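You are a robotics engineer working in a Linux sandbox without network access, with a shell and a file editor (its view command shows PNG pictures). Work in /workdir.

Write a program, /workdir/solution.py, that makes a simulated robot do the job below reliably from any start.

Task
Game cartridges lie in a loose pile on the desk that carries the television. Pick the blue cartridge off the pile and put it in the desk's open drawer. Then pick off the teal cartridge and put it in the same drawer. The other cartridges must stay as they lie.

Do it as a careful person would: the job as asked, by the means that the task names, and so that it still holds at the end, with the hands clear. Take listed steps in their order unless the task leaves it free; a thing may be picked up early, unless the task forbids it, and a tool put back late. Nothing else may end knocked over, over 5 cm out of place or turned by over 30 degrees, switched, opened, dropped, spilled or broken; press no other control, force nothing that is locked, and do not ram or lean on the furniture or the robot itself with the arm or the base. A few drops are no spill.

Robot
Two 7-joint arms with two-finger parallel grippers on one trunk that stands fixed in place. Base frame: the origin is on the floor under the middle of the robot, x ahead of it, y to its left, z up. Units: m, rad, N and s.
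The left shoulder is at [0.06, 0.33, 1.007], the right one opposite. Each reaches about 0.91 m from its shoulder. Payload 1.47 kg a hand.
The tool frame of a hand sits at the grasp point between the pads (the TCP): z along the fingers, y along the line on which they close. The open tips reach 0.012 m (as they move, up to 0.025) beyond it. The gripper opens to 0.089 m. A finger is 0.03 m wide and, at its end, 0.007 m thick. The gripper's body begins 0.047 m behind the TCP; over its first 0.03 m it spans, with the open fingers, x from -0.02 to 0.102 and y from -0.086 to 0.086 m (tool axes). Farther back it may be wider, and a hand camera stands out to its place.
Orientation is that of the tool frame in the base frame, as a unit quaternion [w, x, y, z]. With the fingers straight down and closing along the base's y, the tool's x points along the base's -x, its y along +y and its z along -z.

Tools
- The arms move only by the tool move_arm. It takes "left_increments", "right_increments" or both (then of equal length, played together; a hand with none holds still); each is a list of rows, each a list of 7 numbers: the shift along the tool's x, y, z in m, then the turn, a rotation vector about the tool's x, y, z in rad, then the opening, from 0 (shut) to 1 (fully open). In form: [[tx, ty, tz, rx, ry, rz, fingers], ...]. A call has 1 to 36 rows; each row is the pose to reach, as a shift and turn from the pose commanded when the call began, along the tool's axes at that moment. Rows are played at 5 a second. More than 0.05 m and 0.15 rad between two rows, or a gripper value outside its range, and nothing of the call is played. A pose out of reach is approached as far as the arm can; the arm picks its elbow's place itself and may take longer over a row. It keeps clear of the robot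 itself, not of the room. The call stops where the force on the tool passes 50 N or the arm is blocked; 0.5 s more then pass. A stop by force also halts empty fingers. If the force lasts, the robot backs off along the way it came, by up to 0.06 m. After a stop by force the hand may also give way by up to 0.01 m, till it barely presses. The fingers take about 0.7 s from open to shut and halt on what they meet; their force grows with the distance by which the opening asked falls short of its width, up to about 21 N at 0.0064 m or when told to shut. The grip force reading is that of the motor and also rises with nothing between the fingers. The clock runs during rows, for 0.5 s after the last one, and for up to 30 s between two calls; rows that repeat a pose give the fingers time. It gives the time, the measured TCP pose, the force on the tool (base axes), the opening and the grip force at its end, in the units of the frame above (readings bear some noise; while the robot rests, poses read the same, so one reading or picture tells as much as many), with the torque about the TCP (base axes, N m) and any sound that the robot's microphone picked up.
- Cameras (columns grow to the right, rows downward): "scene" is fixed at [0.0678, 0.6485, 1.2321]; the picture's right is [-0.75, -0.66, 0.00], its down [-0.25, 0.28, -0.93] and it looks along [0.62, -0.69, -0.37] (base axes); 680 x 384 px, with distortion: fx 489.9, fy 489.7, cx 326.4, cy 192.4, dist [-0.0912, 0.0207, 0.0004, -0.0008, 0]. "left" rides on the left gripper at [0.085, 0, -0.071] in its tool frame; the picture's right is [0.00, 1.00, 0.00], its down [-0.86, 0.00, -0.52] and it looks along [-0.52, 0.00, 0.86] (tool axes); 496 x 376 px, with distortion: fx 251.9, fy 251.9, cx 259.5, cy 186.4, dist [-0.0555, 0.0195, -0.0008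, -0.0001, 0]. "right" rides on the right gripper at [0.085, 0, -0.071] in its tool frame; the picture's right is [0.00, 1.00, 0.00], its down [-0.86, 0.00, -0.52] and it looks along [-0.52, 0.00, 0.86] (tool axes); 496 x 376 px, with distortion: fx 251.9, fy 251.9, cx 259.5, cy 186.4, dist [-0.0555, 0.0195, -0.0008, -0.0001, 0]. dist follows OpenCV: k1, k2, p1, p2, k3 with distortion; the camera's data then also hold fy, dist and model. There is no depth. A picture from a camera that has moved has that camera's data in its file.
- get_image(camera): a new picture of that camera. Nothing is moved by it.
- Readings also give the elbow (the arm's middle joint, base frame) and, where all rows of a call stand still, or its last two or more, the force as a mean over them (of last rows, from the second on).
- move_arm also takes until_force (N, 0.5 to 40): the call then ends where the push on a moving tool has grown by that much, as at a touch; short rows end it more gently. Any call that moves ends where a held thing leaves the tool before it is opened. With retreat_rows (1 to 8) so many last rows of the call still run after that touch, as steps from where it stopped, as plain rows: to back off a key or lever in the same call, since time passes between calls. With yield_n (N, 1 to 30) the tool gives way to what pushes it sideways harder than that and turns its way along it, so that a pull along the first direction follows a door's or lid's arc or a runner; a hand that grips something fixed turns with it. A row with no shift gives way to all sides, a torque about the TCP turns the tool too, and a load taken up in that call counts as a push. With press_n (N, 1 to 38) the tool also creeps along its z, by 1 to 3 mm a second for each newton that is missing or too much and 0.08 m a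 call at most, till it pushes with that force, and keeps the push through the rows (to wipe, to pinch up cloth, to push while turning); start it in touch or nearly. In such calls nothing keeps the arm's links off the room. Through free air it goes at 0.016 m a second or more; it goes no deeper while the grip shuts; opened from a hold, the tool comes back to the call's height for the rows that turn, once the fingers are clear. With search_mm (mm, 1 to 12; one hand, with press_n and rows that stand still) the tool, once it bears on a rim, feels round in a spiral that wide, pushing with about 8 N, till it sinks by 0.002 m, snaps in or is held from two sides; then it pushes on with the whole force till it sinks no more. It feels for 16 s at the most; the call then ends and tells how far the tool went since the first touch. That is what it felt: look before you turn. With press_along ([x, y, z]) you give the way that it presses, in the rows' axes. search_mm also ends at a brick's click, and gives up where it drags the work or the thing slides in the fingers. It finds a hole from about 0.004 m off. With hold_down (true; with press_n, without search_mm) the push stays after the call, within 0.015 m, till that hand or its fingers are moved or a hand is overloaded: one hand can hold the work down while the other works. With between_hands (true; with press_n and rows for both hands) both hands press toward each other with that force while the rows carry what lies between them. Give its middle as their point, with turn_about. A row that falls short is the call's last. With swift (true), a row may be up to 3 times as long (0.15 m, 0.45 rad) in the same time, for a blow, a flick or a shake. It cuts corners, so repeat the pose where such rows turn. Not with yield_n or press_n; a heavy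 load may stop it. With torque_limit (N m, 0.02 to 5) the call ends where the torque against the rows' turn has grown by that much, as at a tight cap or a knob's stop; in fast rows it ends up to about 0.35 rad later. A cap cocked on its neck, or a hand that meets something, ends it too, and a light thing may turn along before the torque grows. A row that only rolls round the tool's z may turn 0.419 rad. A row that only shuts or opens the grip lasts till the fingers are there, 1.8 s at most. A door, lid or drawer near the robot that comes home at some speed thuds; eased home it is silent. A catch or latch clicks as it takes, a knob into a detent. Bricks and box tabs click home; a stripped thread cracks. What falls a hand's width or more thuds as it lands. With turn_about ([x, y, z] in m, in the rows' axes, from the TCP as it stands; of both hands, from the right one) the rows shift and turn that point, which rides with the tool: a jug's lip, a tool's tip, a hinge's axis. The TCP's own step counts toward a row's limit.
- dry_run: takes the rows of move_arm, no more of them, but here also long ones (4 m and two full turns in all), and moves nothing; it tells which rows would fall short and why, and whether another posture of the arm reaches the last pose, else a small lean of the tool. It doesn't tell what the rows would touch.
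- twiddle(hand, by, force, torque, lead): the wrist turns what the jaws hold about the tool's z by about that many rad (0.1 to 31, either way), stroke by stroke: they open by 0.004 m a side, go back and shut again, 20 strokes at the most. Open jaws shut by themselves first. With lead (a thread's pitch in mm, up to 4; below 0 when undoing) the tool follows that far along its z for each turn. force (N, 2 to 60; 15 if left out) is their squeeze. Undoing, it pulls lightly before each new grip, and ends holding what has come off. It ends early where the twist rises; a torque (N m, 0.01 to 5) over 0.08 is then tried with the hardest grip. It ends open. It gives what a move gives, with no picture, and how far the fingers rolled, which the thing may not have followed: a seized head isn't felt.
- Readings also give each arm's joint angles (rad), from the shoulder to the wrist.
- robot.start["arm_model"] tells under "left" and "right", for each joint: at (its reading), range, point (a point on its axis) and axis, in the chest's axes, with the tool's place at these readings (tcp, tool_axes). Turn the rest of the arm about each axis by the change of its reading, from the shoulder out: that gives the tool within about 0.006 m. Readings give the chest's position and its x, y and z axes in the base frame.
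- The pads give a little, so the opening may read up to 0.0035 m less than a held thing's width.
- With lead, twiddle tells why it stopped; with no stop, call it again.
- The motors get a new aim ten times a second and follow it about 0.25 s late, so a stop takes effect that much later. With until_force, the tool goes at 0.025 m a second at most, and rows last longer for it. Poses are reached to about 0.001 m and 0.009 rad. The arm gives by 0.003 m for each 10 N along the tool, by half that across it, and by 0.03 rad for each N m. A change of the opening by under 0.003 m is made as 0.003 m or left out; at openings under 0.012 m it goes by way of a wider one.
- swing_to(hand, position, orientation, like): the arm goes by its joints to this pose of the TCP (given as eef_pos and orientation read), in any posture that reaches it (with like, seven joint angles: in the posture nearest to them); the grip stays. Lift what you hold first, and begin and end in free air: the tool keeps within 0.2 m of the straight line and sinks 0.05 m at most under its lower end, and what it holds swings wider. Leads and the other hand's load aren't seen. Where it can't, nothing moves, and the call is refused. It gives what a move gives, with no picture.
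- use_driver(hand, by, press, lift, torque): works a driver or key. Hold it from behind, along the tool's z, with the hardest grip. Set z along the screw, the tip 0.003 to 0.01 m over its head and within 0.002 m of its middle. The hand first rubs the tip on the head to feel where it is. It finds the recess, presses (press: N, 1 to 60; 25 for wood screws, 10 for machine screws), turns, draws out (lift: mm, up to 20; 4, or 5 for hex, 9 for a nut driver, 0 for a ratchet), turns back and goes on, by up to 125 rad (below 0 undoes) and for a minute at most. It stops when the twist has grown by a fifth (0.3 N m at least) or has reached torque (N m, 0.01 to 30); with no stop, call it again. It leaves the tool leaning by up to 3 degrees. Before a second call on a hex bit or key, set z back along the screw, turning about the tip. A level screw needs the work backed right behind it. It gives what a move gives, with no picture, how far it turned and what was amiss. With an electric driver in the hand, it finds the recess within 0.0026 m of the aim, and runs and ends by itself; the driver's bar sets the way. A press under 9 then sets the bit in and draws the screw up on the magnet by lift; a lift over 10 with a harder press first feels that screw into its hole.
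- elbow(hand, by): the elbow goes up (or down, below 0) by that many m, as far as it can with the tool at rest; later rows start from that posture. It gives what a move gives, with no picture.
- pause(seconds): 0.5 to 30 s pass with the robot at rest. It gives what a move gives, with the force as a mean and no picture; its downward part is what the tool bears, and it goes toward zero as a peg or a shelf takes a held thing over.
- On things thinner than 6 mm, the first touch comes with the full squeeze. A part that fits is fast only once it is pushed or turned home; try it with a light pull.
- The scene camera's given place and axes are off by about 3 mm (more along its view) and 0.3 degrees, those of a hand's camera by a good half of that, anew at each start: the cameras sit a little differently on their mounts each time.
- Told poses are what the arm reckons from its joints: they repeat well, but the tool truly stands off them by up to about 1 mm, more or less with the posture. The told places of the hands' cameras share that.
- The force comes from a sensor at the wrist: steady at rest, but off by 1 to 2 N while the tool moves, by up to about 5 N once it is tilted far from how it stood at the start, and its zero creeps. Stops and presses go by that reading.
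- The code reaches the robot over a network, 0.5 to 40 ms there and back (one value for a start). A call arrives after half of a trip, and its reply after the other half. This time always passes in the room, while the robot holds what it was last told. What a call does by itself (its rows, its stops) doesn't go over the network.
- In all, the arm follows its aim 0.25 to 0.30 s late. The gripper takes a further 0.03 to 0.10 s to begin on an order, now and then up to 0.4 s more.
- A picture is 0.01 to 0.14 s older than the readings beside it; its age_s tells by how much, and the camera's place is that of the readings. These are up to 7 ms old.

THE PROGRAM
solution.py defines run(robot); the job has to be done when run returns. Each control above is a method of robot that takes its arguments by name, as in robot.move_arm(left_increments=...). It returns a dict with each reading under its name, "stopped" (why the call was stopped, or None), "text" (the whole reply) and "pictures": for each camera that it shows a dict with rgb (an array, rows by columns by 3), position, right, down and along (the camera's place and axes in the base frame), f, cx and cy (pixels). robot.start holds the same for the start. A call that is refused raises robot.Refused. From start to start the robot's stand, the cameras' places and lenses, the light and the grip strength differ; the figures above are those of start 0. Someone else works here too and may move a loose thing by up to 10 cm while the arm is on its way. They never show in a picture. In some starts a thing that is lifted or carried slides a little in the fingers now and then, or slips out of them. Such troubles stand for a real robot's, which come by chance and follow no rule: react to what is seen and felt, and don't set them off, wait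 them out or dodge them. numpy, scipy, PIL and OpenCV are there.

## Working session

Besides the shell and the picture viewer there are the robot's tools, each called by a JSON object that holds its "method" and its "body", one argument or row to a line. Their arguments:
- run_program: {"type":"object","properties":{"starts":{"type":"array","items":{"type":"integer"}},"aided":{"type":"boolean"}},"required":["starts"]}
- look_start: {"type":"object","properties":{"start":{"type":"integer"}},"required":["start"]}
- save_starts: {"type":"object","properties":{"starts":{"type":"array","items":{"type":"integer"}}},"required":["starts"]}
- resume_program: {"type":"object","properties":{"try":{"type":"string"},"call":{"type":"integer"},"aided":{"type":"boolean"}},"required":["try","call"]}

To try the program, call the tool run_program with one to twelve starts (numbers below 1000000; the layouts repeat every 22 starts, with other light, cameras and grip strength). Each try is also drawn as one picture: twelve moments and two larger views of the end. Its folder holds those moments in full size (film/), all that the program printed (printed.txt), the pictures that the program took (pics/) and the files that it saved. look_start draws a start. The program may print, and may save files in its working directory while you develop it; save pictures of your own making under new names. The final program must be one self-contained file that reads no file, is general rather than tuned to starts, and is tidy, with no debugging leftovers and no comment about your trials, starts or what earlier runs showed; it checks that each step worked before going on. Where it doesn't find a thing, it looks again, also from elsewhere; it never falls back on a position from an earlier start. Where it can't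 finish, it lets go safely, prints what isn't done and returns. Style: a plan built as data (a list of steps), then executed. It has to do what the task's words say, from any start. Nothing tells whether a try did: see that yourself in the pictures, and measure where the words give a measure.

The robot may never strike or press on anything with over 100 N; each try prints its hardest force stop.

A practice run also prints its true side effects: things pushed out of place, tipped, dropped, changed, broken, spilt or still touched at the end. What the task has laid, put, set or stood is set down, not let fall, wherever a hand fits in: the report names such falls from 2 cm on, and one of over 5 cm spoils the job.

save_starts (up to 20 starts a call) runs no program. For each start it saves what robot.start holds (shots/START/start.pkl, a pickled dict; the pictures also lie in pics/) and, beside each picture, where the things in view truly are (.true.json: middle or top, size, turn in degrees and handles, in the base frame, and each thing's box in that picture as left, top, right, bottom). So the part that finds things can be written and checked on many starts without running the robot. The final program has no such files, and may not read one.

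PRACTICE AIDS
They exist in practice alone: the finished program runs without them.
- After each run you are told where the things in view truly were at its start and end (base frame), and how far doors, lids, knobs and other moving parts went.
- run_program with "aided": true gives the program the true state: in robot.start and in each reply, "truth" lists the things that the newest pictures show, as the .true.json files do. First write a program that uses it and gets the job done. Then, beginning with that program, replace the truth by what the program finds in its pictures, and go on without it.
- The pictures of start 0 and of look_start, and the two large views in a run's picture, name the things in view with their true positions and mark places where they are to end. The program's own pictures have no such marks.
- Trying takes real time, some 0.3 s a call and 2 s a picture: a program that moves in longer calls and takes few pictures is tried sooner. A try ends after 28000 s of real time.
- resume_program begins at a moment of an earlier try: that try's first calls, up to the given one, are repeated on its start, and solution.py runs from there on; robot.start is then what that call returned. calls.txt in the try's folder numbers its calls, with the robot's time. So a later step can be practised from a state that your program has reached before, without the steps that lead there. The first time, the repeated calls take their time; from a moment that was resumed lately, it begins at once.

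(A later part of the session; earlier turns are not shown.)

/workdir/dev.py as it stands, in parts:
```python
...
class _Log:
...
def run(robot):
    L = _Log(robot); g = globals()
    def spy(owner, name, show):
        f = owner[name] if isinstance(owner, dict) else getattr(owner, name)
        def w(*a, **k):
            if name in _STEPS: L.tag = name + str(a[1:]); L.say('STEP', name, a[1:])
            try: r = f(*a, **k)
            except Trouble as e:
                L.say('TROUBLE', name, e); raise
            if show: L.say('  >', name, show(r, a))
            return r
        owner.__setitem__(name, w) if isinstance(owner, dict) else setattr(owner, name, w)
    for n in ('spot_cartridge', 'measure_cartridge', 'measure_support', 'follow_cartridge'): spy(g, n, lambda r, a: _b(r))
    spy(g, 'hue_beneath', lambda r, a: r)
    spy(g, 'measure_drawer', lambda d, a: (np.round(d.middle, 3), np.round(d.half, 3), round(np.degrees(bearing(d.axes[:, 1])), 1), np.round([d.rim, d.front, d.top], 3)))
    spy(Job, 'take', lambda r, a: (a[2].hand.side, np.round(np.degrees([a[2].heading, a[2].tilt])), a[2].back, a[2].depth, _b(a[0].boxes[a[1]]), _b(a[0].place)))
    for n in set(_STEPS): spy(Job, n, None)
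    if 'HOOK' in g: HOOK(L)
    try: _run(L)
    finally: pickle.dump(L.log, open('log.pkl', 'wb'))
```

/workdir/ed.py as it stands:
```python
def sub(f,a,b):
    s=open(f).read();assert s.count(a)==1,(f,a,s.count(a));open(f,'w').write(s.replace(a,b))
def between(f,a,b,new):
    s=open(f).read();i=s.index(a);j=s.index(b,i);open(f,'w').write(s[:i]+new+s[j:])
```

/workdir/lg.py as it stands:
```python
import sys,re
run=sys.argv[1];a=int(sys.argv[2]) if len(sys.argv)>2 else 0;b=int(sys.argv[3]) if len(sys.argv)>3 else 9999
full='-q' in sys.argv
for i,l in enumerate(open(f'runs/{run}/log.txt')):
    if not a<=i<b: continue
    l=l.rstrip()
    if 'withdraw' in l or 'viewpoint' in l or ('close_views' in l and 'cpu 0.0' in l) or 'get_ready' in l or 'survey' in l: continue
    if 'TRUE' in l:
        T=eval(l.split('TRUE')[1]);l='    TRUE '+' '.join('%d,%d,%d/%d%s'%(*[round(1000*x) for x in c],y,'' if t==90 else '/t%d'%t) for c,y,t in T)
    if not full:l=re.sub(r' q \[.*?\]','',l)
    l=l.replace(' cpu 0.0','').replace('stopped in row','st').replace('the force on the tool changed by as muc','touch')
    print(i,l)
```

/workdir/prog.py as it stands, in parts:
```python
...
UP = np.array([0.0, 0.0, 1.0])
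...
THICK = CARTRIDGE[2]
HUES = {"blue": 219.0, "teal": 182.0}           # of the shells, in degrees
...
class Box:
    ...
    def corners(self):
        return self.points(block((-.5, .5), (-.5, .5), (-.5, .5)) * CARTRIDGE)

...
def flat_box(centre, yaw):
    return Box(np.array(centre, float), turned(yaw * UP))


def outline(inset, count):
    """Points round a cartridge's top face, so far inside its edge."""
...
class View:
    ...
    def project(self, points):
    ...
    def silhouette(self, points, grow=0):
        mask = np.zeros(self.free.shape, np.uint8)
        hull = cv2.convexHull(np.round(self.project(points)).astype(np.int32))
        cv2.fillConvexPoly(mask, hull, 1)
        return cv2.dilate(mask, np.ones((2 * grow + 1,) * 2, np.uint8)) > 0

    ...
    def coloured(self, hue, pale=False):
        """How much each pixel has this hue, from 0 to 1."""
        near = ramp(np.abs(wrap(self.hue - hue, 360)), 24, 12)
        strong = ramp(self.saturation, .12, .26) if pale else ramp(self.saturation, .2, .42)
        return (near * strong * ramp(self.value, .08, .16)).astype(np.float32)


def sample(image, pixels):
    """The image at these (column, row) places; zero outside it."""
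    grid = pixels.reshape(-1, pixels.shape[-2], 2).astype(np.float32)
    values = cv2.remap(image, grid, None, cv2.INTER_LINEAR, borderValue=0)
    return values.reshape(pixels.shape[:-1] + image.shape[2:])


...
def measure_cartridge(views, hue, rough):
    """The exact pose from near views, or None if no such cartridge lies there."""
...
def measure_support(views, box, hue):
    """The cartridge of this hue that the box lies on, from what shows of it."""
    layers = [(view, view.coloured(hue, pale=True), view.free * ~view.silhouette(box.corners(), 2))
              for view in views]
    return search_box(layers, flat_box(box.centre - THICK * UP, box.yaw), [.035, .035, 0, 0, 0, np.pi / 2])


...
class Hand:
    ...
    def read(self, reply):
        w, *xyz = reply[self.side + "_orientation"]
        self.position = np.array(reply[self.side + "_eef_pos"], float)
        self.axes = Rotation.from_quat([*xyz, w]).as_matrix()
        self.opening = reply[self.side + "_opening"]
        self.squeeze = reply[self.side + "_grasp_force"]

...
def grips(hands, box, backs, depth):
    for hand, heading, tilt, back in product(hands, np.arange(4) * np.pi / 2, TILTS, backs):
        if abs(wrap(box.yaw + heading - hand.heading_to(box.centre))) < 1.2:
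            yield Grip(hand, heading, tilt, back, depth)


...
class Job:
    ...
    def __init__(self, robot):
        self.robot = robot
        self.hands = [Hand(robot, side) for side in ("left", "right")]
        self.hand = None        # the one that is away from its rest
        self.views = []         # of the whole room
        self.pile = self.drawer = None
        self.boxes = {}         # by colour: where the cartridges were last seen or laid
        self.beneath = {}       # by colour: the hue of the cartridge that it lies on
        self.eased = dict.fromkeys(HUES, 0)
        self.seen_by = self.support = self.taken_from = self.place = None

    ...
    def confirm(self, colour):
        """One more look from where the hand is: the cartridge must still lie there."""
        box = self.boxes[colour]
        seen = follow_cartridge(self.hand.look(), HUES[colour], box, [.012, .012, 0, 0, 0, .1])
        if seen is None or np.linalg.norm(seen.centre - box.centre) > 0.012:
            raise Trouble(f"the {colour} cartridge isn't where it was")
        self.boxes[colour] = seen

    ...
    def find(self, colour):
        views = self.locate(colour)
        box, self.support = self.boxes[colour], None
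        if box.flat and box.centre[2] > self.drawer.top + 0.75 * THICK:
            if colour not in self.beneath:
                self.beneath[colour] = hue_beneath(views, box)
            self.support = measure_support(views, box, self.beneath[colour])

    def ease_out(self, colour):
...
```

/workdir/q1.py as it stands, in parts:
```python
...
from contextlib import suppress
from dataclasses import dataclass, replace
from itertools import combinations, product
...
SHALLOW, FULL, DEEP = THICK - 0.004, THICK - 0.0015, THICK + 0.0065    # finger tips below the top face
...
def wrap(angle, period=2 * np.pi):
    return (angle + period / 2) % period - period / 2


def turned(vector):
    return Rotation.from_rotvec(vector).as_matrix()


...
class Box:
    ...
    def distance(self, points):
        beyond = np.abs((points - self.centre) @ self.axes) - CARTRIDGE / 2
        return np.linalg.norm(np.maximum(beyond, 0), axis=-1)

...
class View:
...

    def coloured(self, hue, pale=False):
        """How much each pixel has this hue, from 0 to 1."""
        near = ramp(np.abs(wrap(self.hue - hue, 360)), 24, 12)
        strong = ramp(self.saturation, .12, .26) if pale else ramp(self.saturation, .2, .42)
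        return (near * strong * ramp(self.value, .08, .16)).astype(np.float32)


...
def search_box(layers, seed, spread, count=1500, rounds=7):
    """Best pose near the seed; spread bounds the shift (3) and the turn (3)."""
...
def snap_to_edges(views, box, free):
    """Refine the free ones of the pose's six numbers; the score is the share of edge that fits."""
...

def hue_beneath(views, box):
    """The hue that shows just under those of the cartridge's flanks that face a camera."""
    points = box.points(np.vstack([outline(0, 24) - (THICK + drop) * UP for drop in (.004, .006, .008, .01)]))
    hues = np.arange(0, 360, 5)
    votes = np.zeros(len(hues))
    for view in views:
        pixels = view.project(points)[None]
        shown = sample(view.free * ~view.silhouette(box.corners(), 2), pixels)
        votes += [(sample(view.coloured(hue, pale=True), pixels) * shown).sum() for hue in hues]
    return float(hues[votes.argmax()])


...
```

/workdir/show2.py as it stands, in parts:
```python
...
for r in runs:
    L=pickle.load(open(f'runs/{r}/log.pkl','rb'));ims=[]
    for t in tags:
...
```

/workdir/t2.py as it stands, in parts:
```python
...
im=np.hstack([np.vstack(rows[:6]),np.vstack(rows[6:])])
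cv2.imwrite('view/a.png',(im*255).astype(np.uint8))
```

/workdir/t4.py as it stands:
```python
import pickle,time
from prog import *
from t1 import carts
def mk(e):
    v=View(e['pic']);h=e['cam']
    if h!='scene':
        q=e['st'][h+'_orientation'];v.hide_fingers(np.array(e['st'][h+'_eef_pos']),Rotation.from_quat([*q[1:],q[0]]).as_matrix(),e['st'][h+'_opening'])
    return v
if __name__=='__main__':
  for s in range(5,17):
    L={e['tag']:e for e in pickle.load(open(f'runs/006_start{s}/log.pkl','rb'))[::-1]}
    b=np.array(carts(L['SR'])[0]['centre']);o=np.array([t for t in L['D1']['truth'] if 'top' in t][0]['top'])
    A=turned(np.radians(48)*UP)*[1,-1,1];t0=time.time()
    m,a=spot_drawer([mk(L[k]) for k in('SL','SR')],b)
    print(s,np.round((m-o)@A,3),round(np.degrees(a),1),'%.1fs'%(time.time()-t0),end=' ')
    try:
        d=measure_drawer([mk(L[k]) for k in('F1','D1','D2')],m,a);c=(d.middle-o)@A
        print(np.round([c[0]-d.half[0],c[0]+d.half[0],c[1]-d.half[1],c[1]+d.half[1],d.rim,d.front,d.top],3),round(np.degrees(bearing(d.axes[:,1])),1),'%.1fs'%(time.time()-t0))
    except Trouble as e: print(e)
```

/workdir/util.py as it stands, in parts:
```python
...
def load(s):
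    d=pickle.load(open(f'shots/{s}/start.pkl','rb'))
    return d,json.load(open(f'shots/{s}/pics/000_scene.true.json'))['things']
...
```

```bash
cd /workdir && n=$(grep -n "STEP find ('teal" runs/010_start13/log.txt | head -1 | cut -d: -f1); python3 lg.py 010_start13 $n | head -42; echo; n=$(grep -n "STEP ease_out ('teal" runs/010_start5/log.txt | head -1 | cut -d: -f1); python3 lg.py 010_start5 $((n+12)) $((n+50)) -q
```

```text
120     TRUE 798,269,684/-43 768,-59,818/-45 829,-12,818/-45
122     TRUE 798,269,684/-43 768,-59,818/-45 829,-12,818/-45 769,-72,806/-45 821,-6,806/-45 886,45,806/-45
129   > measure_cartridge [0.7676, -0.0631, 0.8193] yaw44.9 sl0.0 sc0.89
130   > hue_beneath 35.0
131   > measure_support [0.8107, -0.0239, 0.8073] yaw-46.0 sl0.0 sc0.28
132 STEP ease_out ('teal',)
133 STEP pick ('teal',)
134   r pick/take/come_down t123.5 [0.7623, -0.0702, 0.8702] op 0.0888 0.1 F [0.5, 0.4, -0.6] cpu 2.5
135   pic 23 right pick/take/confirm
136   > follow_cartridge [0.7686, -0.0627, 0.8193] yaw44.9 sl0.0 sc0.94
137   r pick/take t124.4 [0.7631, -0.0693, 0.8519] op 0.0888 0.1 F [0.8, 0.2, 0.1]
138   r pick/take/lower t126.5 [0.7617, -0.0686, 0.8295] op 0.0888 0.1 F [0.6, 0.5, -0.5]
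139   pic 24 right pick/take/confirm
140   > follow_cartridge [0.7689, -0.0626, 0.8193] yaw44.9 sl0.0 sc0.87
141   r pick/take/shut/fingers t128.8 [0.7618, -0.0686, 0.8299] op 0.0701 27.8 F [0.5, 0.1, 0.4]
142     TRUE 798,269,684/-43 769,-60,818/-45 829,-12,818/-45 764,-65,806/-45 821,-6,806/-45 886,45,806/-45
143   > take ('right', array([ 0., 40.]), 0.008, np.float64(0.0185), '[0.7689, -0.0626, 0.8193] yaw44.9 sl0.0 sc0.87', '[0.672, 0.1787, 0.6905] yaw87.5 sl0.0 sc0.00')
144   r pick t130.4 [0.7773, -0.0546, 0.8845] op 0.0701 28.0 F [0.4, 0.6, -1.3]
145     TRUE 798,269,684/-43 785,-46,873/-45 829,-12,818/-45 780,-51,861/-45 821,-6,806/-45 886,45,806/-45
146   pic 25 right pick
147     TRUE 798,269,684/-43 785,-46,872/-45 829,-12,818/-45 780,-51,860/-45 821,-6,806/-45 886,45,806/-45
148 STEP put ('teal',)
149   r put/come_down t134.4 [0.671, 0.1695, 0.7219] op 0.0701 27.7 F [1.2, 0.4, -1.4]
150     TRUE 798,269,684/-43 671,181,710/-2 829,-12,818/-45 670,174,698/-2 821,-6,806/-45 886,45,806/-45
151   r put/set_down/lower t136.4 [0.6714, 0.1706, 0.7078] op 0.0701 28.4 F [1.3, 0.5, 0.1] st 7 (right hand): touch
152     TRUE 798,269,684/-43 671,182,696/-2 829,-12,818/-45 671,175,684/-2 821,-6,806/-45 886,45,806/-45
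153   r put/set_down/let_go/fingers t138.4 [0.671, 0.1704, 0.7077] op 0.0888 0.1 F [1.3, 0.3, -0.3]
154   r put/set_down/rise t140.3 [0.6706, 0.1699, 0.8848] op 0.0888 0.0 F [1.5, 0.7, -0.7]
155 STEP check ('teal',)
159     TRUE 798,269,684/-43 671,182,696/-2 829,-12,818/-45
161     TRUE 798,269,684/-43 671,182,696/-2 829,-12,818/-45 671,175,684/-2 821,-6,806/-45 886,45,806/-45
168   > measure_cartridge [0.671, 0.1823, 0.6951] yaw88.0 sl0.0 sc0.88
172     TRUE 798,269,684/-43 671,182,696/-2 829,-12,818/-45

146   r ease_out/take/shut/fingers t136.0 [0.7692, -0.0601, 0.8408] op 0.07 27.5 F [-0.3, -0.3, 0.4] q [0.4, 0.8, -0.0, 1.4, 0.9, 0.4, -1.2] cpu 0.1
147     TRUE 799,264,684/-44 770,-61,818/-45 829,-12,818/-45 769,-72,806/-45 821,-6,806/-45 886,45,806/-45
148   > take ('right', array([ 0., 40.]), 0, np.float64(0.008), '[0.7691, -0.0602, 0.8188] yaw45.5 sl0.0 sc0.94', '[0.8003, 0.2662, 0.6907] yaw46.4 sl0.0 sc0.00')
149   r ease_out t137.9 [0.742, -0.0776, 0.8499] op 0.0576 0.3 F [0.2, -0.9, 2.2] q [0.5, 0.7, -0.1, 1.6, 0.9, 0.2, -1.0] st 7 (right hand): the held thing left the tool; the comma
150     TRUE 799,264,684/-44 743,-78,818/-52 829,-12,818/-45 769,-72,806/-45 821,-6,806/-45 886,45,806/-45
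151 TROUBLE ease_out the cartridge is no longer between the fingers
152 STEP recover ()
153   r recover/let_go/fingers t139.9 [0.742, -0.0776, 0.8499] op 0.0887 0.1 F [0.1, -0.6, -0.1] q [0.5, 0.7, -0.1, 1.6, 0.9, 0.2, -1.0]
154   r recover/rise t140.9 [0.742, -0.0773, 0.8922] op 0.0887 0.0 F [0.2, -0.5, -0.2] q [0.6, 0.6, -0.2, 1.7, 0.9, 0.2, -0.9]
155 STEP find ('teal',)
162   > measure_cartridge [0.7443, -0.0787, 0.8184] yaw37.9 sl0.0 sc0.90
163   > measure_support [0.7729, -0.0739, 0.8064] yaw46.1 sl0.0 sc0.57
164 STEP ease_out ('teal',)
165   r ease_out/take/come_down t148.3 [0.7399, -0.0882, 0.8981] op 0.0887 0.1 F [0.3, -0.5, -0.1] q [-0.0, 1.4, 1.6, 0.6, 1.6, -1.1, -3.1] cpu 1.3
166 TROUBLE take the right hand didn't get where it should: out of reach
167 TROUBLE ease_out the right hand didn't get where it should: out of reach
168 STEP recover ()
169   r recover/let_go/fingers t149.9 [0.7399, -0.0882, 0.898] op 0.0887 0.0 F [-0.2, -0.3, -0.2] q [-0.0, 1.4, 1.6, 0.6, 1.6, -1.1, -3.1]
170 STEP find ('teal',)
177   > measure_cartridge [0.7445, -0.0787, 0.8193] yaw38.0 sl0.0 sc0.85
178   > measure_support [0.7735, -0.074, 0.8073] yaw46.4 sl0.0 sc0.55
179 STEP ease_out ('teal',)
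180   r ease_out/take/come_down t159.4 [0.7387, -0.0842, 0.8952] op 0.0887 0.1 F [0.0, -0.3, -0.2] q [-0.0, 1.4, 1.7, 0.7, 1.6, -1.1, -3.1] cpu 1.3
181 TROUBLE take the right hand didn't get where it should: out of reach
182 TROUBLE ease_out the right hand didn't get where it should: out of reach
183 STEP recover ()
```

```bash
cd /workdir && sed -n '155,166p' runs/010_start5/log.txt | cut -c1-200; for s in 5 6 8 10 13 14; do echo start $s; grep -E "^  r .*(close_views|come_down)" runs/010_start$s/log.txt | sed -E 's/.* q (\[[^]]*\]).*/\1/' | head -16 | tr -d ',' | tr '\n' ' '; echo; done | cut -c1-700 | head -6
```

```text
  r recover/rise t140.9 [0.742, -0.0773, 0.8922] op 0.0887 0.0 F [0.2, -0.5, -0.2] q [0.6, 0.6, -0.2, 1.7, 0.9, 0.2, -0.9] cpu 0.0 
STEP find ('teal',)
  r find/locate/close_views t142.5 [0.6679, -0.0998, 0.8928] op 0.0887 0.1 F [0.1, -0.4, -0.2] q [-0.4, 0.9, 1.1, 2.1, 0.5, -0.8, -1.0] cpu 0.0 
  pic 25 right find/locate/close_views cpu 0.0
  r find/locate/close_views t144.7 [0.7029, -0.048, 0.9149] op 0.0887 0.1 F [-0.1, -0.4, 0.2] q [0.3, 1.2, 1.1, 0.5, 2.0, -1.1, -2.8] cpu 0.0 
  pic 26 right find/locate/close_views cpu 0.0
  r find/locate/close_views t145.7 [0.7267, -0.1125, 0.9152] op 0.0887 0.1 F [-0.2, -0.2, -0.1] q [0.1, 1.2, 1.1, 0.5, 2.0, -1.1, -2.9] cpu 0.0 
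  pic 27 right find/locate/close_views cpu 0.0
  > measure_cartridge [0.7443, -0.0787, 0.8184] yaw37.9 sl0.0 sc0.90
  > measure_support [0.7729, -0.0739, 0.8064] yaw46.1 sl0.0 sc0.57
STEP ease_out ('teal',)
  r ease_out/take/come_down t148.3 [0.7399, -0.0882, 0.8981] op 0.0887 0.1 F [0.3, -0.5, -0.1] q [-0.0, 1.4, 1.6, 0.6, 1.6, -1.1, -3.1] cpu 1.3 
start 5
[0.7 0.4 -0.4 1.7 0.3 0.4 -0.2] [-0.1 0.6 0.6 2.2 0.3 -0.7 -0.5] [0.9 0.6 -0.6 1.7 0.6 0.4 -0.3] [0.7 0.6 -0.5 1.7 0.6 0.4 -0.5] [0.4 0.8 -0.1 1.4 0.8 0.5 -1.1] [0.1 0.5 0.3 2.3 0.2 -0.7 -0.2] [0.9 0.5 -0.5 1.8 0.4 0.3 -0.2] [0.7 0.4 -0.4 1.8 0.5 0.3 -0.4] [0.7 0.4 -0.4 1.8 0.3 0.4 -0.2] [-0.1 0.6 0.5 2.2 0.3 -0.7 -0.5] [0.9 0.6 -0.6 1.7 0.6 0.4 -0.3] [0.7 0.6 -0.5 1.7 0.6 0.4 -0.5] [0.4 0.8 -0.1 1.4 0.9 0.4 -1.1] [-0.4 0.9 1.1 2.1 0.5 -0.8 -1.0] [0.3 1.2 1.1 0.5 2.0 -1.1 -2.8] [0.1 1.2 1.1 0.5 2.0 -1.1 -2.9] 
start 6
[0.6 0.7 -0.4 1.4 0.4 0.5 -0.2] [0.0 0.7 0.5 1.9 0.4 -0.6 -0.6] [0.8 0.8 -0.6 1.3 0.6 0.6 -0.3] [0.6 0.8 -0.5 1.3 0.6 0.6 -0.4] [0.4 1.1 -0.2 0.9 0.7 0.7 -0.9] [0.0 0.6 0.4 2.1 0.3 -0.6 -0.4] [0.8 0.7 -0.5 1.5 0.5 0.5 -0.3] [0.6 0.7 -0.4 1.5 0.6 0.5 -0.4] [0.6 0.7 -0.4 1.4 0.4 0.5 -0.2] [-0.0 0.7 0.5 1.9 0.4 -0.6 -0.6] [0.8 0.8 -0.6 1.3 0.6 0.6 -0.3] [0.6 0.8 -0.5 1.3 0.6 0.6 -0.4] [0.4 1.0 -0.2 1.0 0.8 0.6 -1.0] [-0.0 0.7 0.5 2.1 0.3 -0.6 -0.5] [0.8 0.7 -0.5 1.5 0.6 0.4 -0.3] [0.6 0.7 -0.4 1.5 0.6 0.5 -0.4] 
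start 8
[0.7 0.4 -0.4 1.7 0.4 0.4 -0.2] [-0.1 0.6 0.6 2.2 0.3 -0.7 -0.5] [0.9 0.6 -0.6 1.7 0.6 0.4 -0.3] [0.7 0.6 -0.5 1.7 0.6 0.4 -0.5] [0.4 0.8 -0.1 1.4 0.9 0.5 -1.1] [0.1 0.5 0.4 2.3 0.2 -0.7 -0.3] [0.9 0.5 -0.5 1.8 0.5 0.3 -0.3] [0.7 0.5 -0.4 1.8 0.5 0.3 -0.5] [0.7 0.4 -0.4 1.7 0.4 0.4 -0.2] [-0.1 0.6 0.6 2.2 0.3 -0.7 -0.5] [0.9 0.6 -0.6 1.7 0.6 0.4 -0.3] [0.7 0.6 -0.5 1.7 0.6 0.4 -0.5] [0.4 0.8 -0.1 1.4 0.9 0.4 -1.1] [0.1 0.5 0.4 2.3 0.2 -0.8 -0.3] [0.8 0.5 -0.4 1.9 0.5 0.3 -0.3] [0.6 0.5 -0.4 1.9 0.5 0.3 -0.4] 
```

```bash
cd /workdir && cat > sh3.py <<'E'
import sys,pickle,cv2,numpy as np
# usage: run:idx,idx run:idx ... ; crop centre and zoom
z=float(sys.argv[1]);rows=[]
for a in sys.argv[2:]:
    r,ids=a.split(':');L=pickle.load(open(f'runs/{r}/log.pkl','rb'));ims=[]
    for i in map(int,ids.split(',')):
        im=L[i]['pic']['rgb'];w,h=int(400/z),int(300/z)
        if z>1: im=im[175-h//2:175+h//2,255-w//2:255+w//2]
        im=cv2.resize(im,(400,300),interpolation=cv2.INTER_CUBIC if z>1 else cv2.INTER_AREA).copy()
        cv2.putText(im,f'{r[4:]} {i}',(5,15),0,0.5,(255,255,0),1);ims.append(im)
    rows.append(np.hstack(ims))
W=max(r.shape[1] for r in rows)
cv2.imwrite('view/a.png',np.vstack([np.pad(r,((0,0),(0,W-r.shape[1]),(0,0))) for r in rows])[...,::-1])
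E
python3 sh3.py 2 010_start13:6,20,21,22 010_start6:6,20,21,22 010_start14:6,20,21,22 010_start8:11,25,26,27
```

```text
(no output)
```

View /workdir/view/a.png

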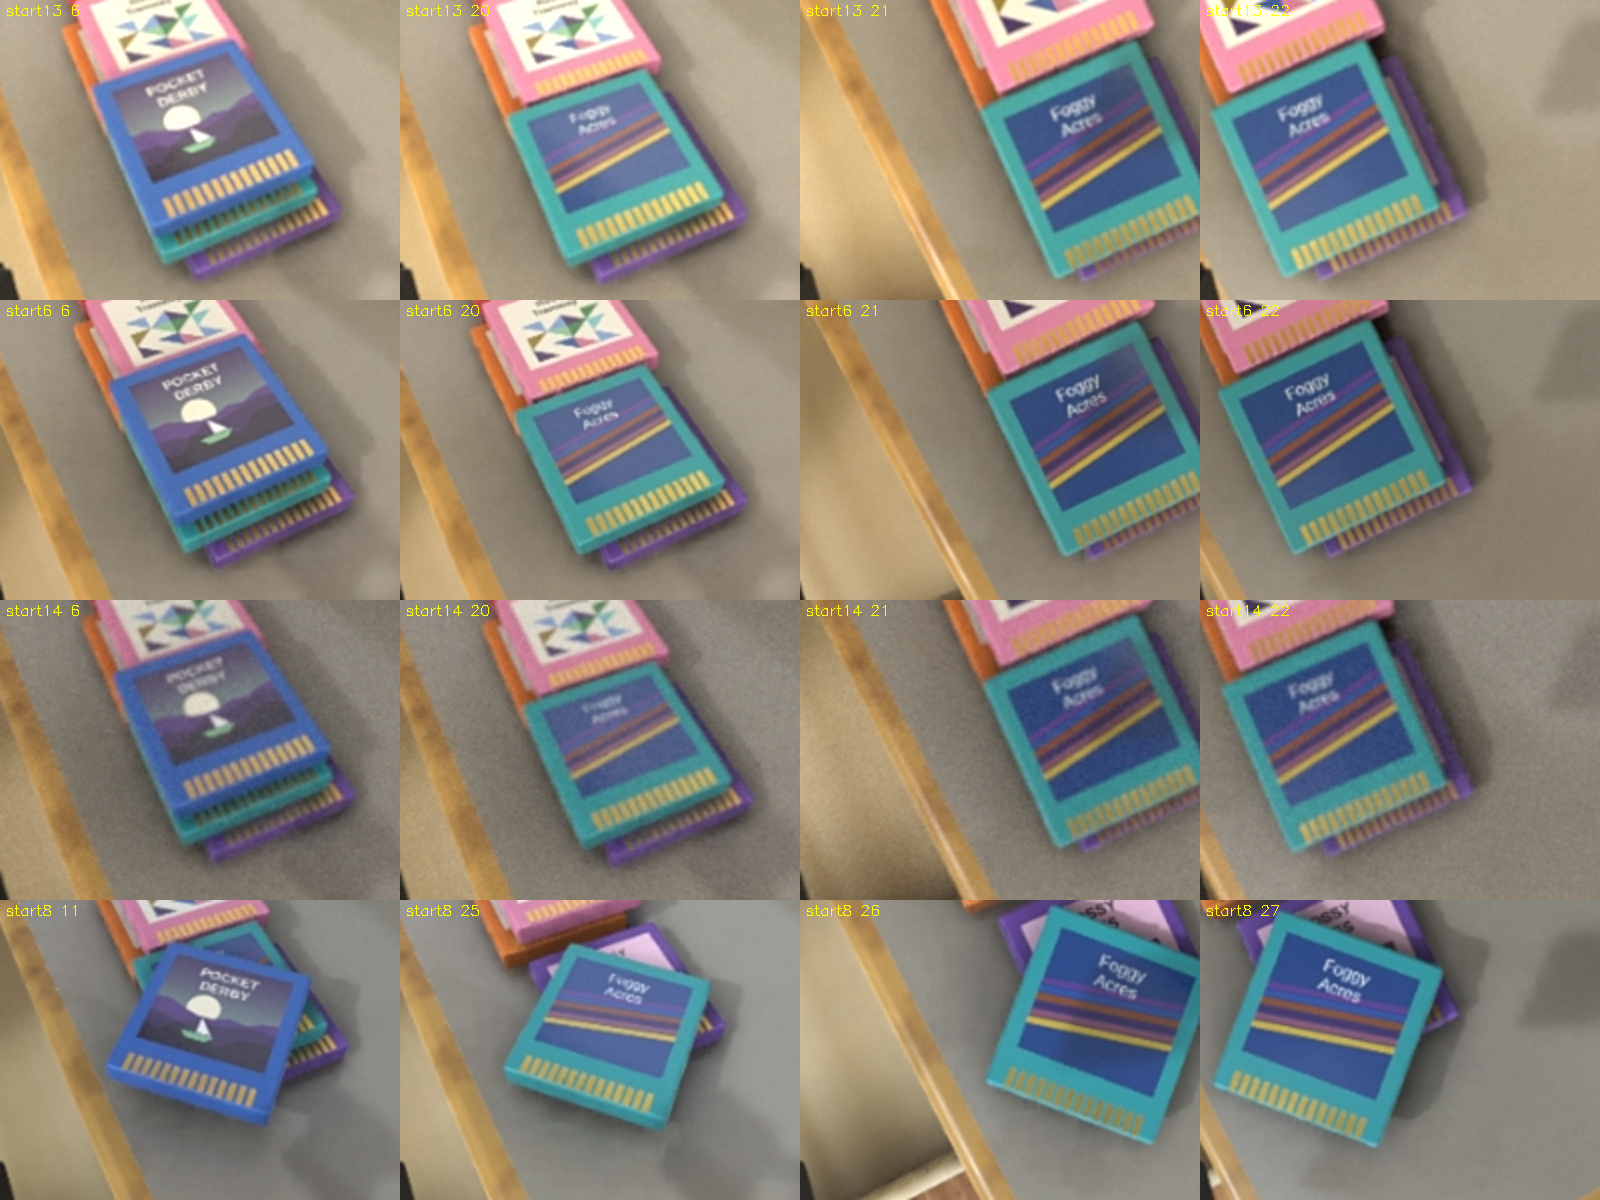

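```bash
cd /workdir && cat > t5.py <<'E'
import pickle,time,glob,sys
from prog import *
from t4 import mk
def triples(run):
    L=pickle.load(open(f'{run}/log.pkl','rb'));i=0
    while i<len(L):
        if 'close_views' in L[i]['tag'] and i+2<len(L) and 'close_views' in L[i+2]['tag']:
            yield i,L[i:i+3];i+=3
        else:i+=1
def truth(E):
    T=max(([t for t in e['truth'] if t['name']=='game cartridge'] for e in E),key=len)
    return [flat_box(t['centre'],np.radians(t['yaw']+90)) for t in T]
if __name__=='__main__':
  for run in sorted(glob.glob('runs/010_*')):
    for i,E in triples(run):
        if not E[0]['step'].startswith('find') or 'ease' in E[0]['tag']:continue
        c='blue' if 'blue' in E[0]['step'] else 'teal'
        T=truth(E);t=T[c=='teal'];V=[mk(e) for e in E]
        box=measure_cartridge(V,HUES[c],t)
        sup=min((b for b in T if abs(b.centre[2]-t.centre[2]+.012)<.003),key=lambda b:np.linalg.norm(b.centre-t.centre))
        points = box.points(np.vstack([outline(0, 24) - (THICK + drop) * UP for drop in (.004, .006, .008, .01,.012)]))
        hues=np.arange(0,360,15);out=[]
        for view in V[:1]:
            px=view.project(points)[None];shown=sample(view.free*~view.silhouette(box.corners(),2),px)
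            votes=np.array([(sample(view.coloured(h,pale=True),px)*shown).sum() for h in hues])/shown.sum()
        fits={}
        for h in hues[votes>.08]:
            f=measure_support(V,box,h);fits[int(h)]=(round(float(votes[hues==h][0]),2),round(f.score,2),int(1000*np.linalg.norm(f.centre-box.centre-sup.centre+t.centre)))
        print(run[9:],i,c,fits)
E
python3 t5.py | head -16
```

```text
start10 11 blue {}
start10 25 teal {}
start13 11 blue {}
start14 11 blue {}
start14 25 teal {}
start5 11 blue {}
start5 25 teal {}
start5 28 teal {}
start5 31 teal {}
start5 34 teal {}
start5 37 teal {}
start6 11 blue {}
start6 25 teal {}
start8 11 blue {}
start8 25 teal {}
```

```bash
cd /workdir && python3 - <<'E'
from ed import *
sub('t5.py','''        if not E[0]['step'].startswith('find') or 'ease' in E[0]['tag']:continue
        c='blue' if 'blue' in E[0]['step'] else 'teal'
        T=truth(E);t=T[c=='teal'];V=[mk(e) for e in E]
''','''        if not E[0]['tag'].startswith('find'):continue
        T=truth(E);c='blue' if T[0].centre[2]>.79 else 'teal';t=T[c=='teal'];V=[mk(e) for e in E]
        if abs(t.yaw-.785)>.03:continue
''')
E
python3 t5.py | head -16
```

```text
start10 6 blue {150: (0.15, 0.17, 2), 165: (0.48, 0.18, 4), 180: (0.88, 0.3, 2), 195: (0.67, 0.31, 3), 210: (0.14, 0.2, 6)}
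start10 20 teal {30: (0.11, 0.3, 66), 45: (0.09, 0.21, 24), 240: (0.11, 0.29, 3), 255: (0.17, 0.39, 5), 270: (0.13, 0.33, 2)}
start13 6 blue {150: (0.22, 0.17, 2), 165: (0.58, 0.19, 4), 180: (0.77, 0.27, 2), 195: (0.46, 0.27, 3)}
start13 20 teal {30: (0.24, 0.28, 66), 45: (0.23, 0.19, 7), 255: (0.12, 0.37, 2), 270: (0.11, 0.38, 2)}
start14 6 blue {165: (0.3, 0.18, 3), 180: (0.99, 0.26, 5), 195: (0.89, 0.27, 6), 210: (0.18, 0.19, 2)}
start14 20 teal {30: (0.1, 0.28, 63), 45: (0.09, 0.18, 6), 240: (0.13, 0.26, 2), 255: (0.2, 0.39, 5), 270: (0.16, 0.34, 3)}
start5 6 blue {150: (0.2, 0.17, 2), 165: (0.55, 0.19, 4), 180: (0.82, 0.3, 3), 195: (0.55, 0.3, 3), 210: (0.12, 0.2, 6)}
start5 20 teal {30: (0.12, 0.27, 60), 45: (0.12, 0.2, 24), 240: (0.13, 0.25, 2), 255: (0.18, 0.38, 3), 270: (0.13, 0.35, 3)}
start6 6 blue {150: (0.17, 0.17, 3), 165: (0.47, 0.18, 2), 180: (0.81, 0.3, 1), 195: (0.59, 0.3, 2), 210: (0.13, 0.2, 6)}
start6 20 teal {240: (0.2, 0.22, 3), 255: (0.23, 0.35, 4), 270: (0.12, 0.31, 4)}
start8 6 blue {150: (0.14, 0.17, 1), 165: (0.45, 0.18, 3), 180: (0.83, 0.28, 2), 195: (0.64, 0.29, 3), 210: (0.14, 0.21, 3)}
start8 20 teal {30: (0.16, 0.26, 60), 45: (0.16, 0.18, 7), 240: (0.13, 0.26, 1), 255: (0.17, 0.42, 3), 270: (0.13, 0.39, 3)}
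```

```bash
cd /workdir && python3 - <<'E'
from ed import *
s=open('q1.py').read()
s=s[:s.index('def hue_beneath')]+'''def hues_beneath(views, box):
    """The hues that show just under those of the cartridge's flanks that face a camera."""
    points = box.points(np.vstack([outline(0, 24) - (THICK + drop) * UP for drop in (.005, .009, .013, .017)]))
    hues = np.arange(0, 360, 10)
    votes = np.zeros(len(hues))
    for view in views:
        pixels = view.project(points)[None]
        shown = sample(view.without(box).free, pixels)
        votes += [(sample(view.coloured(hue, pale=True), pixels) * shown).sum() for hue in hues]
    return hues[(votes >= np.maximum(np.roll(votes, 1), np.roll(votes, -1))) & (votes >= 0.2 * votes.max())]


def measure_support(views, box, hue):
    """The cartridge of this hue that the box lies on, from what shows of it; None if there is none."""
    views = [view.without(box) for view in views]
    layers = [(view, view.coloured(hue, pale=True), view.free) for view in views]
    rough = search_box(layers, flat_box(box.centre - THICK * UP, box.yaw), [.035, .035, 0, 0, 0, np.pi / 2])
    ways = [replace(rough, axes=rough.axes @ turned(quarter * UP)) for quarter in (0, np.pi / 2)]
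    fit = max((snap_to_edges(views, way, [0, 1, 5]) for way in ways), key=lambda fit: fit.score)
    return rough, fit
'''
s=s.replace('''    def coloured(self''','''    def without(self, box):
        """The same view with this cartridge left out."""
        view = copy(self)
        view.free = self.free * ~self.silhouette(box.corners(), 2)
        return view

    def coloured(self''').replace('from dataclasses','from copy import copy\nfrom dataclasses')
open('q1.py','w').write(s)
E
cat q1.py q2.py q3.py q4.py > prog.py; cat > t6.py <<'E'
from t5 import *
for run in sorted(glob.glob('runs/010_*')+glob.glob('runs/009_start0')):
    for i,E in triples(run):
        if not E[0]['tag'].startswith('find') or i>29:continue
        T=truth(E);c='blue' if T[0].centre[2]>.79 else 'teal';t=T[c=='teal'];V=[mk(e) for e in E]
        box=measure_cartridge(V,HUES[c],t)
        sup=min((b for b in T if abs(b.centre[2]-t.centre[2]+.012)<.003),key=lambda b:np.linalg.norm(b.centre-t.centre))
        e=lambda f:'%s y%.0f s%.2f'%(np.round(1000*(f.centre-box.centre-sup.centre+t.centre))[:2],np.degrees(wrap(f.yaw-sup.yaw,np.pi)),f.score)
        r,f=measure_support(V,box,185 if c=='blue' else 260)
        print(run[9:],i,c,'flush' if abs(t.yaw-.785)<.03 else 'eased',np.round(1000*(box.centre-t.centre)),hues_beneath(V,box),e(r),'|',e(f))
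E
python3 t6.py
```

```text
start0 6 blue flush [-0.  3. -3.] [180] [-1. -1.] y0 s0.32 | [ 2. -0.] y-0 s1.00
start0 15 teal flush [-0.  4. -1.] [ 40 260] [-1. -4.] y-1 s0.42 | [-1. -0.] y-0 s0.82
start0 19 teal flush [ 1.  2. -3.] [260] [-1. -3.] y-0 s0.43 | [1. 1.] y-0 s0.89
start0 24 teal eased [ 0.  3. -5.] [  0  10  20  30  40  50  60  70  80  90 100 110 120 130 140 150 160 170
 180 190 200 210 220 230 240 250 260 270 280 290 300 310 320 330 340 350] [2. 2.] y1 s0.51 | [ 0. -0.] y0 s0.81
start10 6 blue flush [ 2.  1. -1.] [180] [-2. -2.] y0 s0.31 | [ 0. -3.] y90 s1.00
start10 11 blue eased [ 2.  0. -1.] [30 40] [-1. -2.] y-1 s0.51 | [-1. -0.] y-0 s0.86
start10 20 teal flush [ 2.  1. -1.] [260] [-3. -4.] y89 s0.39 | [-3.  1.] y90 s0.87
start10 25 teal eased [ 2.  1. -2.] [  0  10  20  30  40  50  60  70  80  90 100 110 120 130 140 150 160 170
 180 190 200 210 220 230 240 250 260 270 280 290 300 310 320 330 340 350] [ 2. -0.] y-1 s0.56 | [ 1. -1.] y-0 s0.90
start13 6 blue flush [ 0. -3. -1.] [180] [-2. -2.] y-0 s0.27 | [ 0. -0.] y-0 s0.94
start13 11 blue eased [-0. -4. -1.] [  0  10  20  30  40  50  60  70  80  90 100 110 120 130 140 150 160 170
 180 190 200 210 220 230 240 250 260 270 280 290 300 310 320 330 340 350] [ 1. -0.] y-1 s0.49 | [-0.  0.] y-0 s0.96
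start13 20 teal flush [-0. -4. -1.] [ 30 270] [-1. -3.] y-1 s0.39 | [2. 1.] y-0 s0.91
start14 6 blue flush [-1.  2. -1.] [190] [-2. -6.] y-89 s0.27 | [ 0. -2.] y90 s0.89
start14 11 blue eased [-2.  2. -1.] [  0  10  20  30  40  50  60  70  80  90 100 110 120 130 140 150 160 170
 180 190 200 210 220 230 240 250 260 270 280 290 300 310 320 330 340 350] [ 0. -0.] y0 s0.48 | [0. 0.] y0 s0.90
start14 20 teal flush [-2.  3. -1.] [ 30 260] [-3. -5.] y-90 s0.40 | [-2. -0.] y-90 s0.80
start14 25 teal eased [-2.  2. -1.] [  0  10  20  30  40  50  60  70  80  90 100 110 120 130 140 150 160 170
 180 190 200 210 220 230 240 250 260 270 280 290 300 310 320 330 340 350] [2. 0.] y-0 s0.53 | [1. 0.] y0 s0.99
start5 6 blue flush [ 2. -0.  1.] [180] [-2. -3.] y1 s0.31 | [-0. -1.] y0 s0.71
start5 11 blue eased [ 2. -0.  1.] [  0  10  20  30  40  50  60  70  80  90 100 110 120 130 140 150 160 170
 180 190 200 210 220 230 240 250 260 270 280 290 300 310 320 330 340 350] [1. 0.] y-2 s0.53 | [-0. -0.] y0 s0.96
start5 20 teal flush [ 2. -0.  1.] [ 30 260] [-0. -4.] y-1 s0.39 | [ 1. -0.] y0 s0.92
start5 25 teal eased [ 1. -1.  0.] [  0  10  20  30  40  50  60  70  80  90 100 110 120 130 140 150 160 170
 180 190 200 210 220 230 240 250 260 270 280 290 300 310 320 330 340 350] [ 3. -1.] y1 s0.57 | [ 1. -1.] y0 s0.98
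start5 28 teal eased [ 1. -1.  1.] [  0  10  20  30  40  50  60  70  80  90 100 110 120 130 140 150 160 170
 180 190 200 210 220 230 240 250 260 270 280 290 300 310 320 330 340 350] [ 3. -1.] y1 s0.55 | [ 0. -0.] y1 s0.96
start6 6 blue flush [-1. -2. -0.] [180] [-1. -2.] y-0 s0.31 | [ 1. -2.] y-90 s0.81
start6 11 blue eased [-2.  0.  0.] [30 40] [1. 1.] y-0 s0.53 | [1. 1.] y0 s0.54
start6 20 teal flush [-1.  1. -0.] [ 30 260] [-2. -4.] y-0 s0.36 | [-2.  2.] y90 s0.89
start6 25 teal eased [-1.  0. -0.] [  0  10  20  30  40  50  60  70  80  90 100 110 120 130 140 150 160 170
 180 190 200 210 220 230 240 250 260 270 280 290 300 310 320 330 340 350] [ 1. -0.] y-0 s0.55 | [-0. -1.] y0 s0.97
start8 6 blue flush [ 2. -1. -2.] [180] [-2. -2.] y0 s0.29 | [-0. -2.] y-90 s1.00
start8 11 blue eased [ 2. -1. -2.] [  0  10  20  30  40  50  60  70  80  90 100 110 120 130 140 150 160 170
 180 190 200 210 220 230 240 250 260 270 280 290 300 310 320 330 340 350] [1. 1.] y-1 s0.48 | [-0.  1.] y-0 s0.82
start8 20 teal flush [ 1. -0. -1.] [ 40 260] [ 0. -3.] y-2 s0.44 | [1. 0.] y-0 s0.88
start8 25 teal eased [ 2. -1. -2.] [  0  10  20  30  40  50  60  70  80  90 100 110 120 130 140 150 160 170
 180 190 200 210 220 230 240 250 260 270 280 290 300 310 320 330 340 350] [2. 1.] y-1 s0.53 | [-0.  1.] y-0 s0.98
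```

```bash
cd /workdir && cat > t6.py <<'E'
from t5 import *
for run in sorted(glob.glob('runs/010_*'))[1:5]:
    for i,E in triples(run):
        if not E[0]['tag'].startswith('find') or i>26:continue
        T=truth(E);c='blue' if T[0].centre[2]>.79 else 'teal';t=T[c=='teal'];V=[mk(e) for e in E]
        box=measure_cartridge(V,HUES[c],t)
        sup=min((b for b in T if abs(b.centre[2]-t.centre[2]+.012)<.003),key=lambda b:np.linalg.norm(b.centre-t.centre))
        out=[]
        for h in range(0,360,20):
            r,f=measure_support(V,box,h)
            if f.distance(box.centre-THICK*UP)==0: out.append((round(r.score,2),round(f.score,2),h,int(1000*np.linalg.norm(f.centre-box.centre-sup.centre+t.centre))))
        print(run[9:],i,c,'flush' if abs(t.yaw-.785)<.03 else 'eased',sorted(out)[::-1][:4])
E
python3 t6.py
```

```text
start13 6 blue flush [(0.27, 0.94, 180, 0), (0.26, 0.8, 200, 0), (0.25, 0.47, 260, 11), (0.18, 1.0, 140, 0)]
start13 11 blue eased [(0.49, 0.99, 200, 0), (0.48, 0.96, 180, 0), (0.3, 0.95, 220, 0), (0.29, 0.72, 20, 11)]
start13 20 teal flush [(0.39, 0.91, 260, 2), (0.3, 0.51, 0, 33), (0.27, 0.42, 320, 42), (0.23, 0.91, 240, 2)]
start14 6 blue flush [(0.27, 0.94, 200, 2), (0.26, 0.85, 180, 2), (0.26, 0.63, 260, 10), (0.18, 0.38, 240, 14)]
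start14 11 blue eased [(0.5, 0.88, 200, 0), (0.46, 0.94, 180, 0), (0.3, 0.88, 220, 0), (0.28, 0.69, 20, 12)]
start14 20 teal flush [(0.4, 0.8, 260, 2), (0.27, 0.78, 0, 27), (0.26, 0.91, 240, 1), (0.26, 0.42, 320, 41)]
start14 25 teal eased [(0.53, 0.99, 260, 0), (0.31, 0.98, 240, 0), (0.24, 0.8, 280, 3), (0.21, 0.88, 0, 12)]
start5 6 blue flush [(0.3, 0.74, 200, 1), (0.3, 0.71, 180, 1), (0.27, 0.59, 260, 11), (0.18, 0.78, 240, 12)]
start5 11 blue eased [(0.52, 0.96, 200, 0), (0.51, 0.95, 180, 0), (0.33, 0.78, 220, 7), (0.29, 0.53, 260, 13)]
start5 20 teal flush [(0.39, 0.92, 260, 1), (0.29, 0.65, 0, 27), (0.25, 0.87, 240, 1), (0.23, 0.79, 40, 25)]
start5 25 teal eased [(0.57, 0.98, 260, 0), (0.34, 0.97, 240, 0), (0.26, 0.99, 280, 0), (0.18, 0.0, 340, 31)]
start6 6 blue flush [(0.3, 0.89, 180, 2), (0.29, 0.85, 200, 2), (0.26, 0.63, 260, 10), (0.18, 0.85, 160, 2)]
start6 11 blue eased [(0.53, 0.55, 200, 1), (0.52, 0.52, 180, 4), (0.3, 0.55, 20, 13), (0.29, 0.57, 220, 0)]
start6 20 teal flush [(0.36, 0.89, 260, 2), (0.34, 0.47, 20, 27), (0.33, 0.42, 320, 38), (0.27, 0.47, 40, 27)]
start6 25 teal eased [(0.55, 0.97, 260, 0), (0.31, 0.94, 240, 0), (0.23, 0.83, 280, 3), (0.19, 0.0, 340, 35)]
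```

```bash
cd /workdir && python3 - <<'E'
from ed import *
s=open('q1.py').read()
s=s[:s.index('def hues_beneath')]+'''def measure_support(views, box):
    """The cartridge, of any hue, that the box lies on. It scores 0 if it is only supposed."""
    views = [view.without(box) for view in views]
    beneath = flat_box(box.centre - THICK * UP, box.yaw)
    fits = [(0.0, beneath)]
    for hue in range(0, 360, 20):
        layers = [(view, view.coloured(hue, pale=True), view.free) for view in views]
        rough = search_box(layers, beneath, [.035, .035, 0, 0, 0, np.pi / 2], 700)
        if rough.score > 0.22 and rough.distance(beneath.centre) == 0:
            for quarter in (0, np.pi / 2):
                fit = snap_to_edges(views, replace(rough, axes=rough.axes @ turned(quarter * UP)), [0, 1, 5])
                fits.append((rough.score + 0.2 * fit.score, replace(fit, score=rough.score)))
    return max(fits, key=lambda fit: fit[0])[1]
'''
open('q1.py','w').write(s)
sub('q4.py','''            if colour not in self.beneath:
                self.beneath[colour] = hue_beneath(views, box)
            self.support = measure_support(views, box, self.beneath[colour])
''','''            self.support = measure_support(views, box)
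''')
sub('q4.py','''        self.beneath = {}       # by colour: the hue of the cartridge that it lies on
''','')
sub('q4.py','''        box = self.boxes[colour]
        return [grip for grip in grips(self.hands, box, (.008, .014, .02), DEEP)
                if grip.passes''','''        box = self.boxes[colour]
        return [grip for grip in grips(self.hands, box, (.008, .014, .02), DEEP)
                if self.support.score > 0.38 and grip.passes''')
sub('dev.py',"    spy(g, 'hue_beneath', lambda r, a: r)\n","")
E
cat q1.py q2.py q3.py q4.py > prog.py; cat > t6.py <<'E'
from t5 import *
for run in sorted(glob.glob('runs/010_*')):
    out=[]
    for i,E in triples(run):
        if not E[0]['tag'].startswith('find') or i>26:continue
        T=truth(E);c='blue' if T[0].centre[2]>.79 else 'teal';t=T[c=='teal'];V=[mk(e) for e in E]
        box=measure_cartridge(V,HUES[c],t)
        sup=min((b for b in T if abs(b.centre[2]-t.centre[2]+.012)<.003),key=lambda b:np.linalg.norm(b.centre-t.centre))
        t0=time.time();f=measure_support(V,box)
        out.append('%.1f/%.2f/%.1fs'%(1000*np.linalg.norm(f.centre-box.centre-sup.centre+t.centre),f.score,time.time()-t0))
    print(run,out)
E
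python3 t6.py; grep -h "pic .* pick cpu" runs/010_start{5,6,8}/log.txt runs/009_start0/log.txt; python3 sh3.py 1 010_start6:14,15,16,30 010_start8:14,15,16,30 009_start0:27,28,29,35
```

```text
runs/010_start10 ['0.7/0.30/2.6s', '0.6/0.52/2.7s', '2.6/0.39/2.6s', '0.9/0.56/2.5s']
runs/010_start13 ['0.6/0.27/2.6s', '0.0/0.49/2.7s', '2.2/0.39/2.7s']
runs/010_start14 ['2.3/0.26/2.7s', '0.1/0.50/2.7s', '2.4/0.40/2.6s', '0.7/0.53/2.5s']
runs/010_start5 ['1.0/0.30/2.6s', '0.4/0.52/2.7s', '1.2/0.39/2.7s', '0.9/0.57/2.6s']
runs/010_start6 ['2.6/0.30/2.7s', '1.8/0.53/2.7s', '2.7/0.36/2.6s', '0.6/0.55/2.6s']
runs/010_start8 ['2.1/0.27/2.5s', '1.1/0.49/2.7s', '1.0/0.44/2.6s', '0.8/0.53/2.5s']
  pic 16 left pick cpu 0.0
  pic 16 left pick cpu 0.0
  pic 30 right pick cpu 0.0
  pic 16 left pick cpu 0.0
  pic 30 left pick cpu 0.0
  pic 11 right pick cpu 0.0
  pic 29 left pick cpu 0.0
  pic 35 left pick cpu 0.0
```

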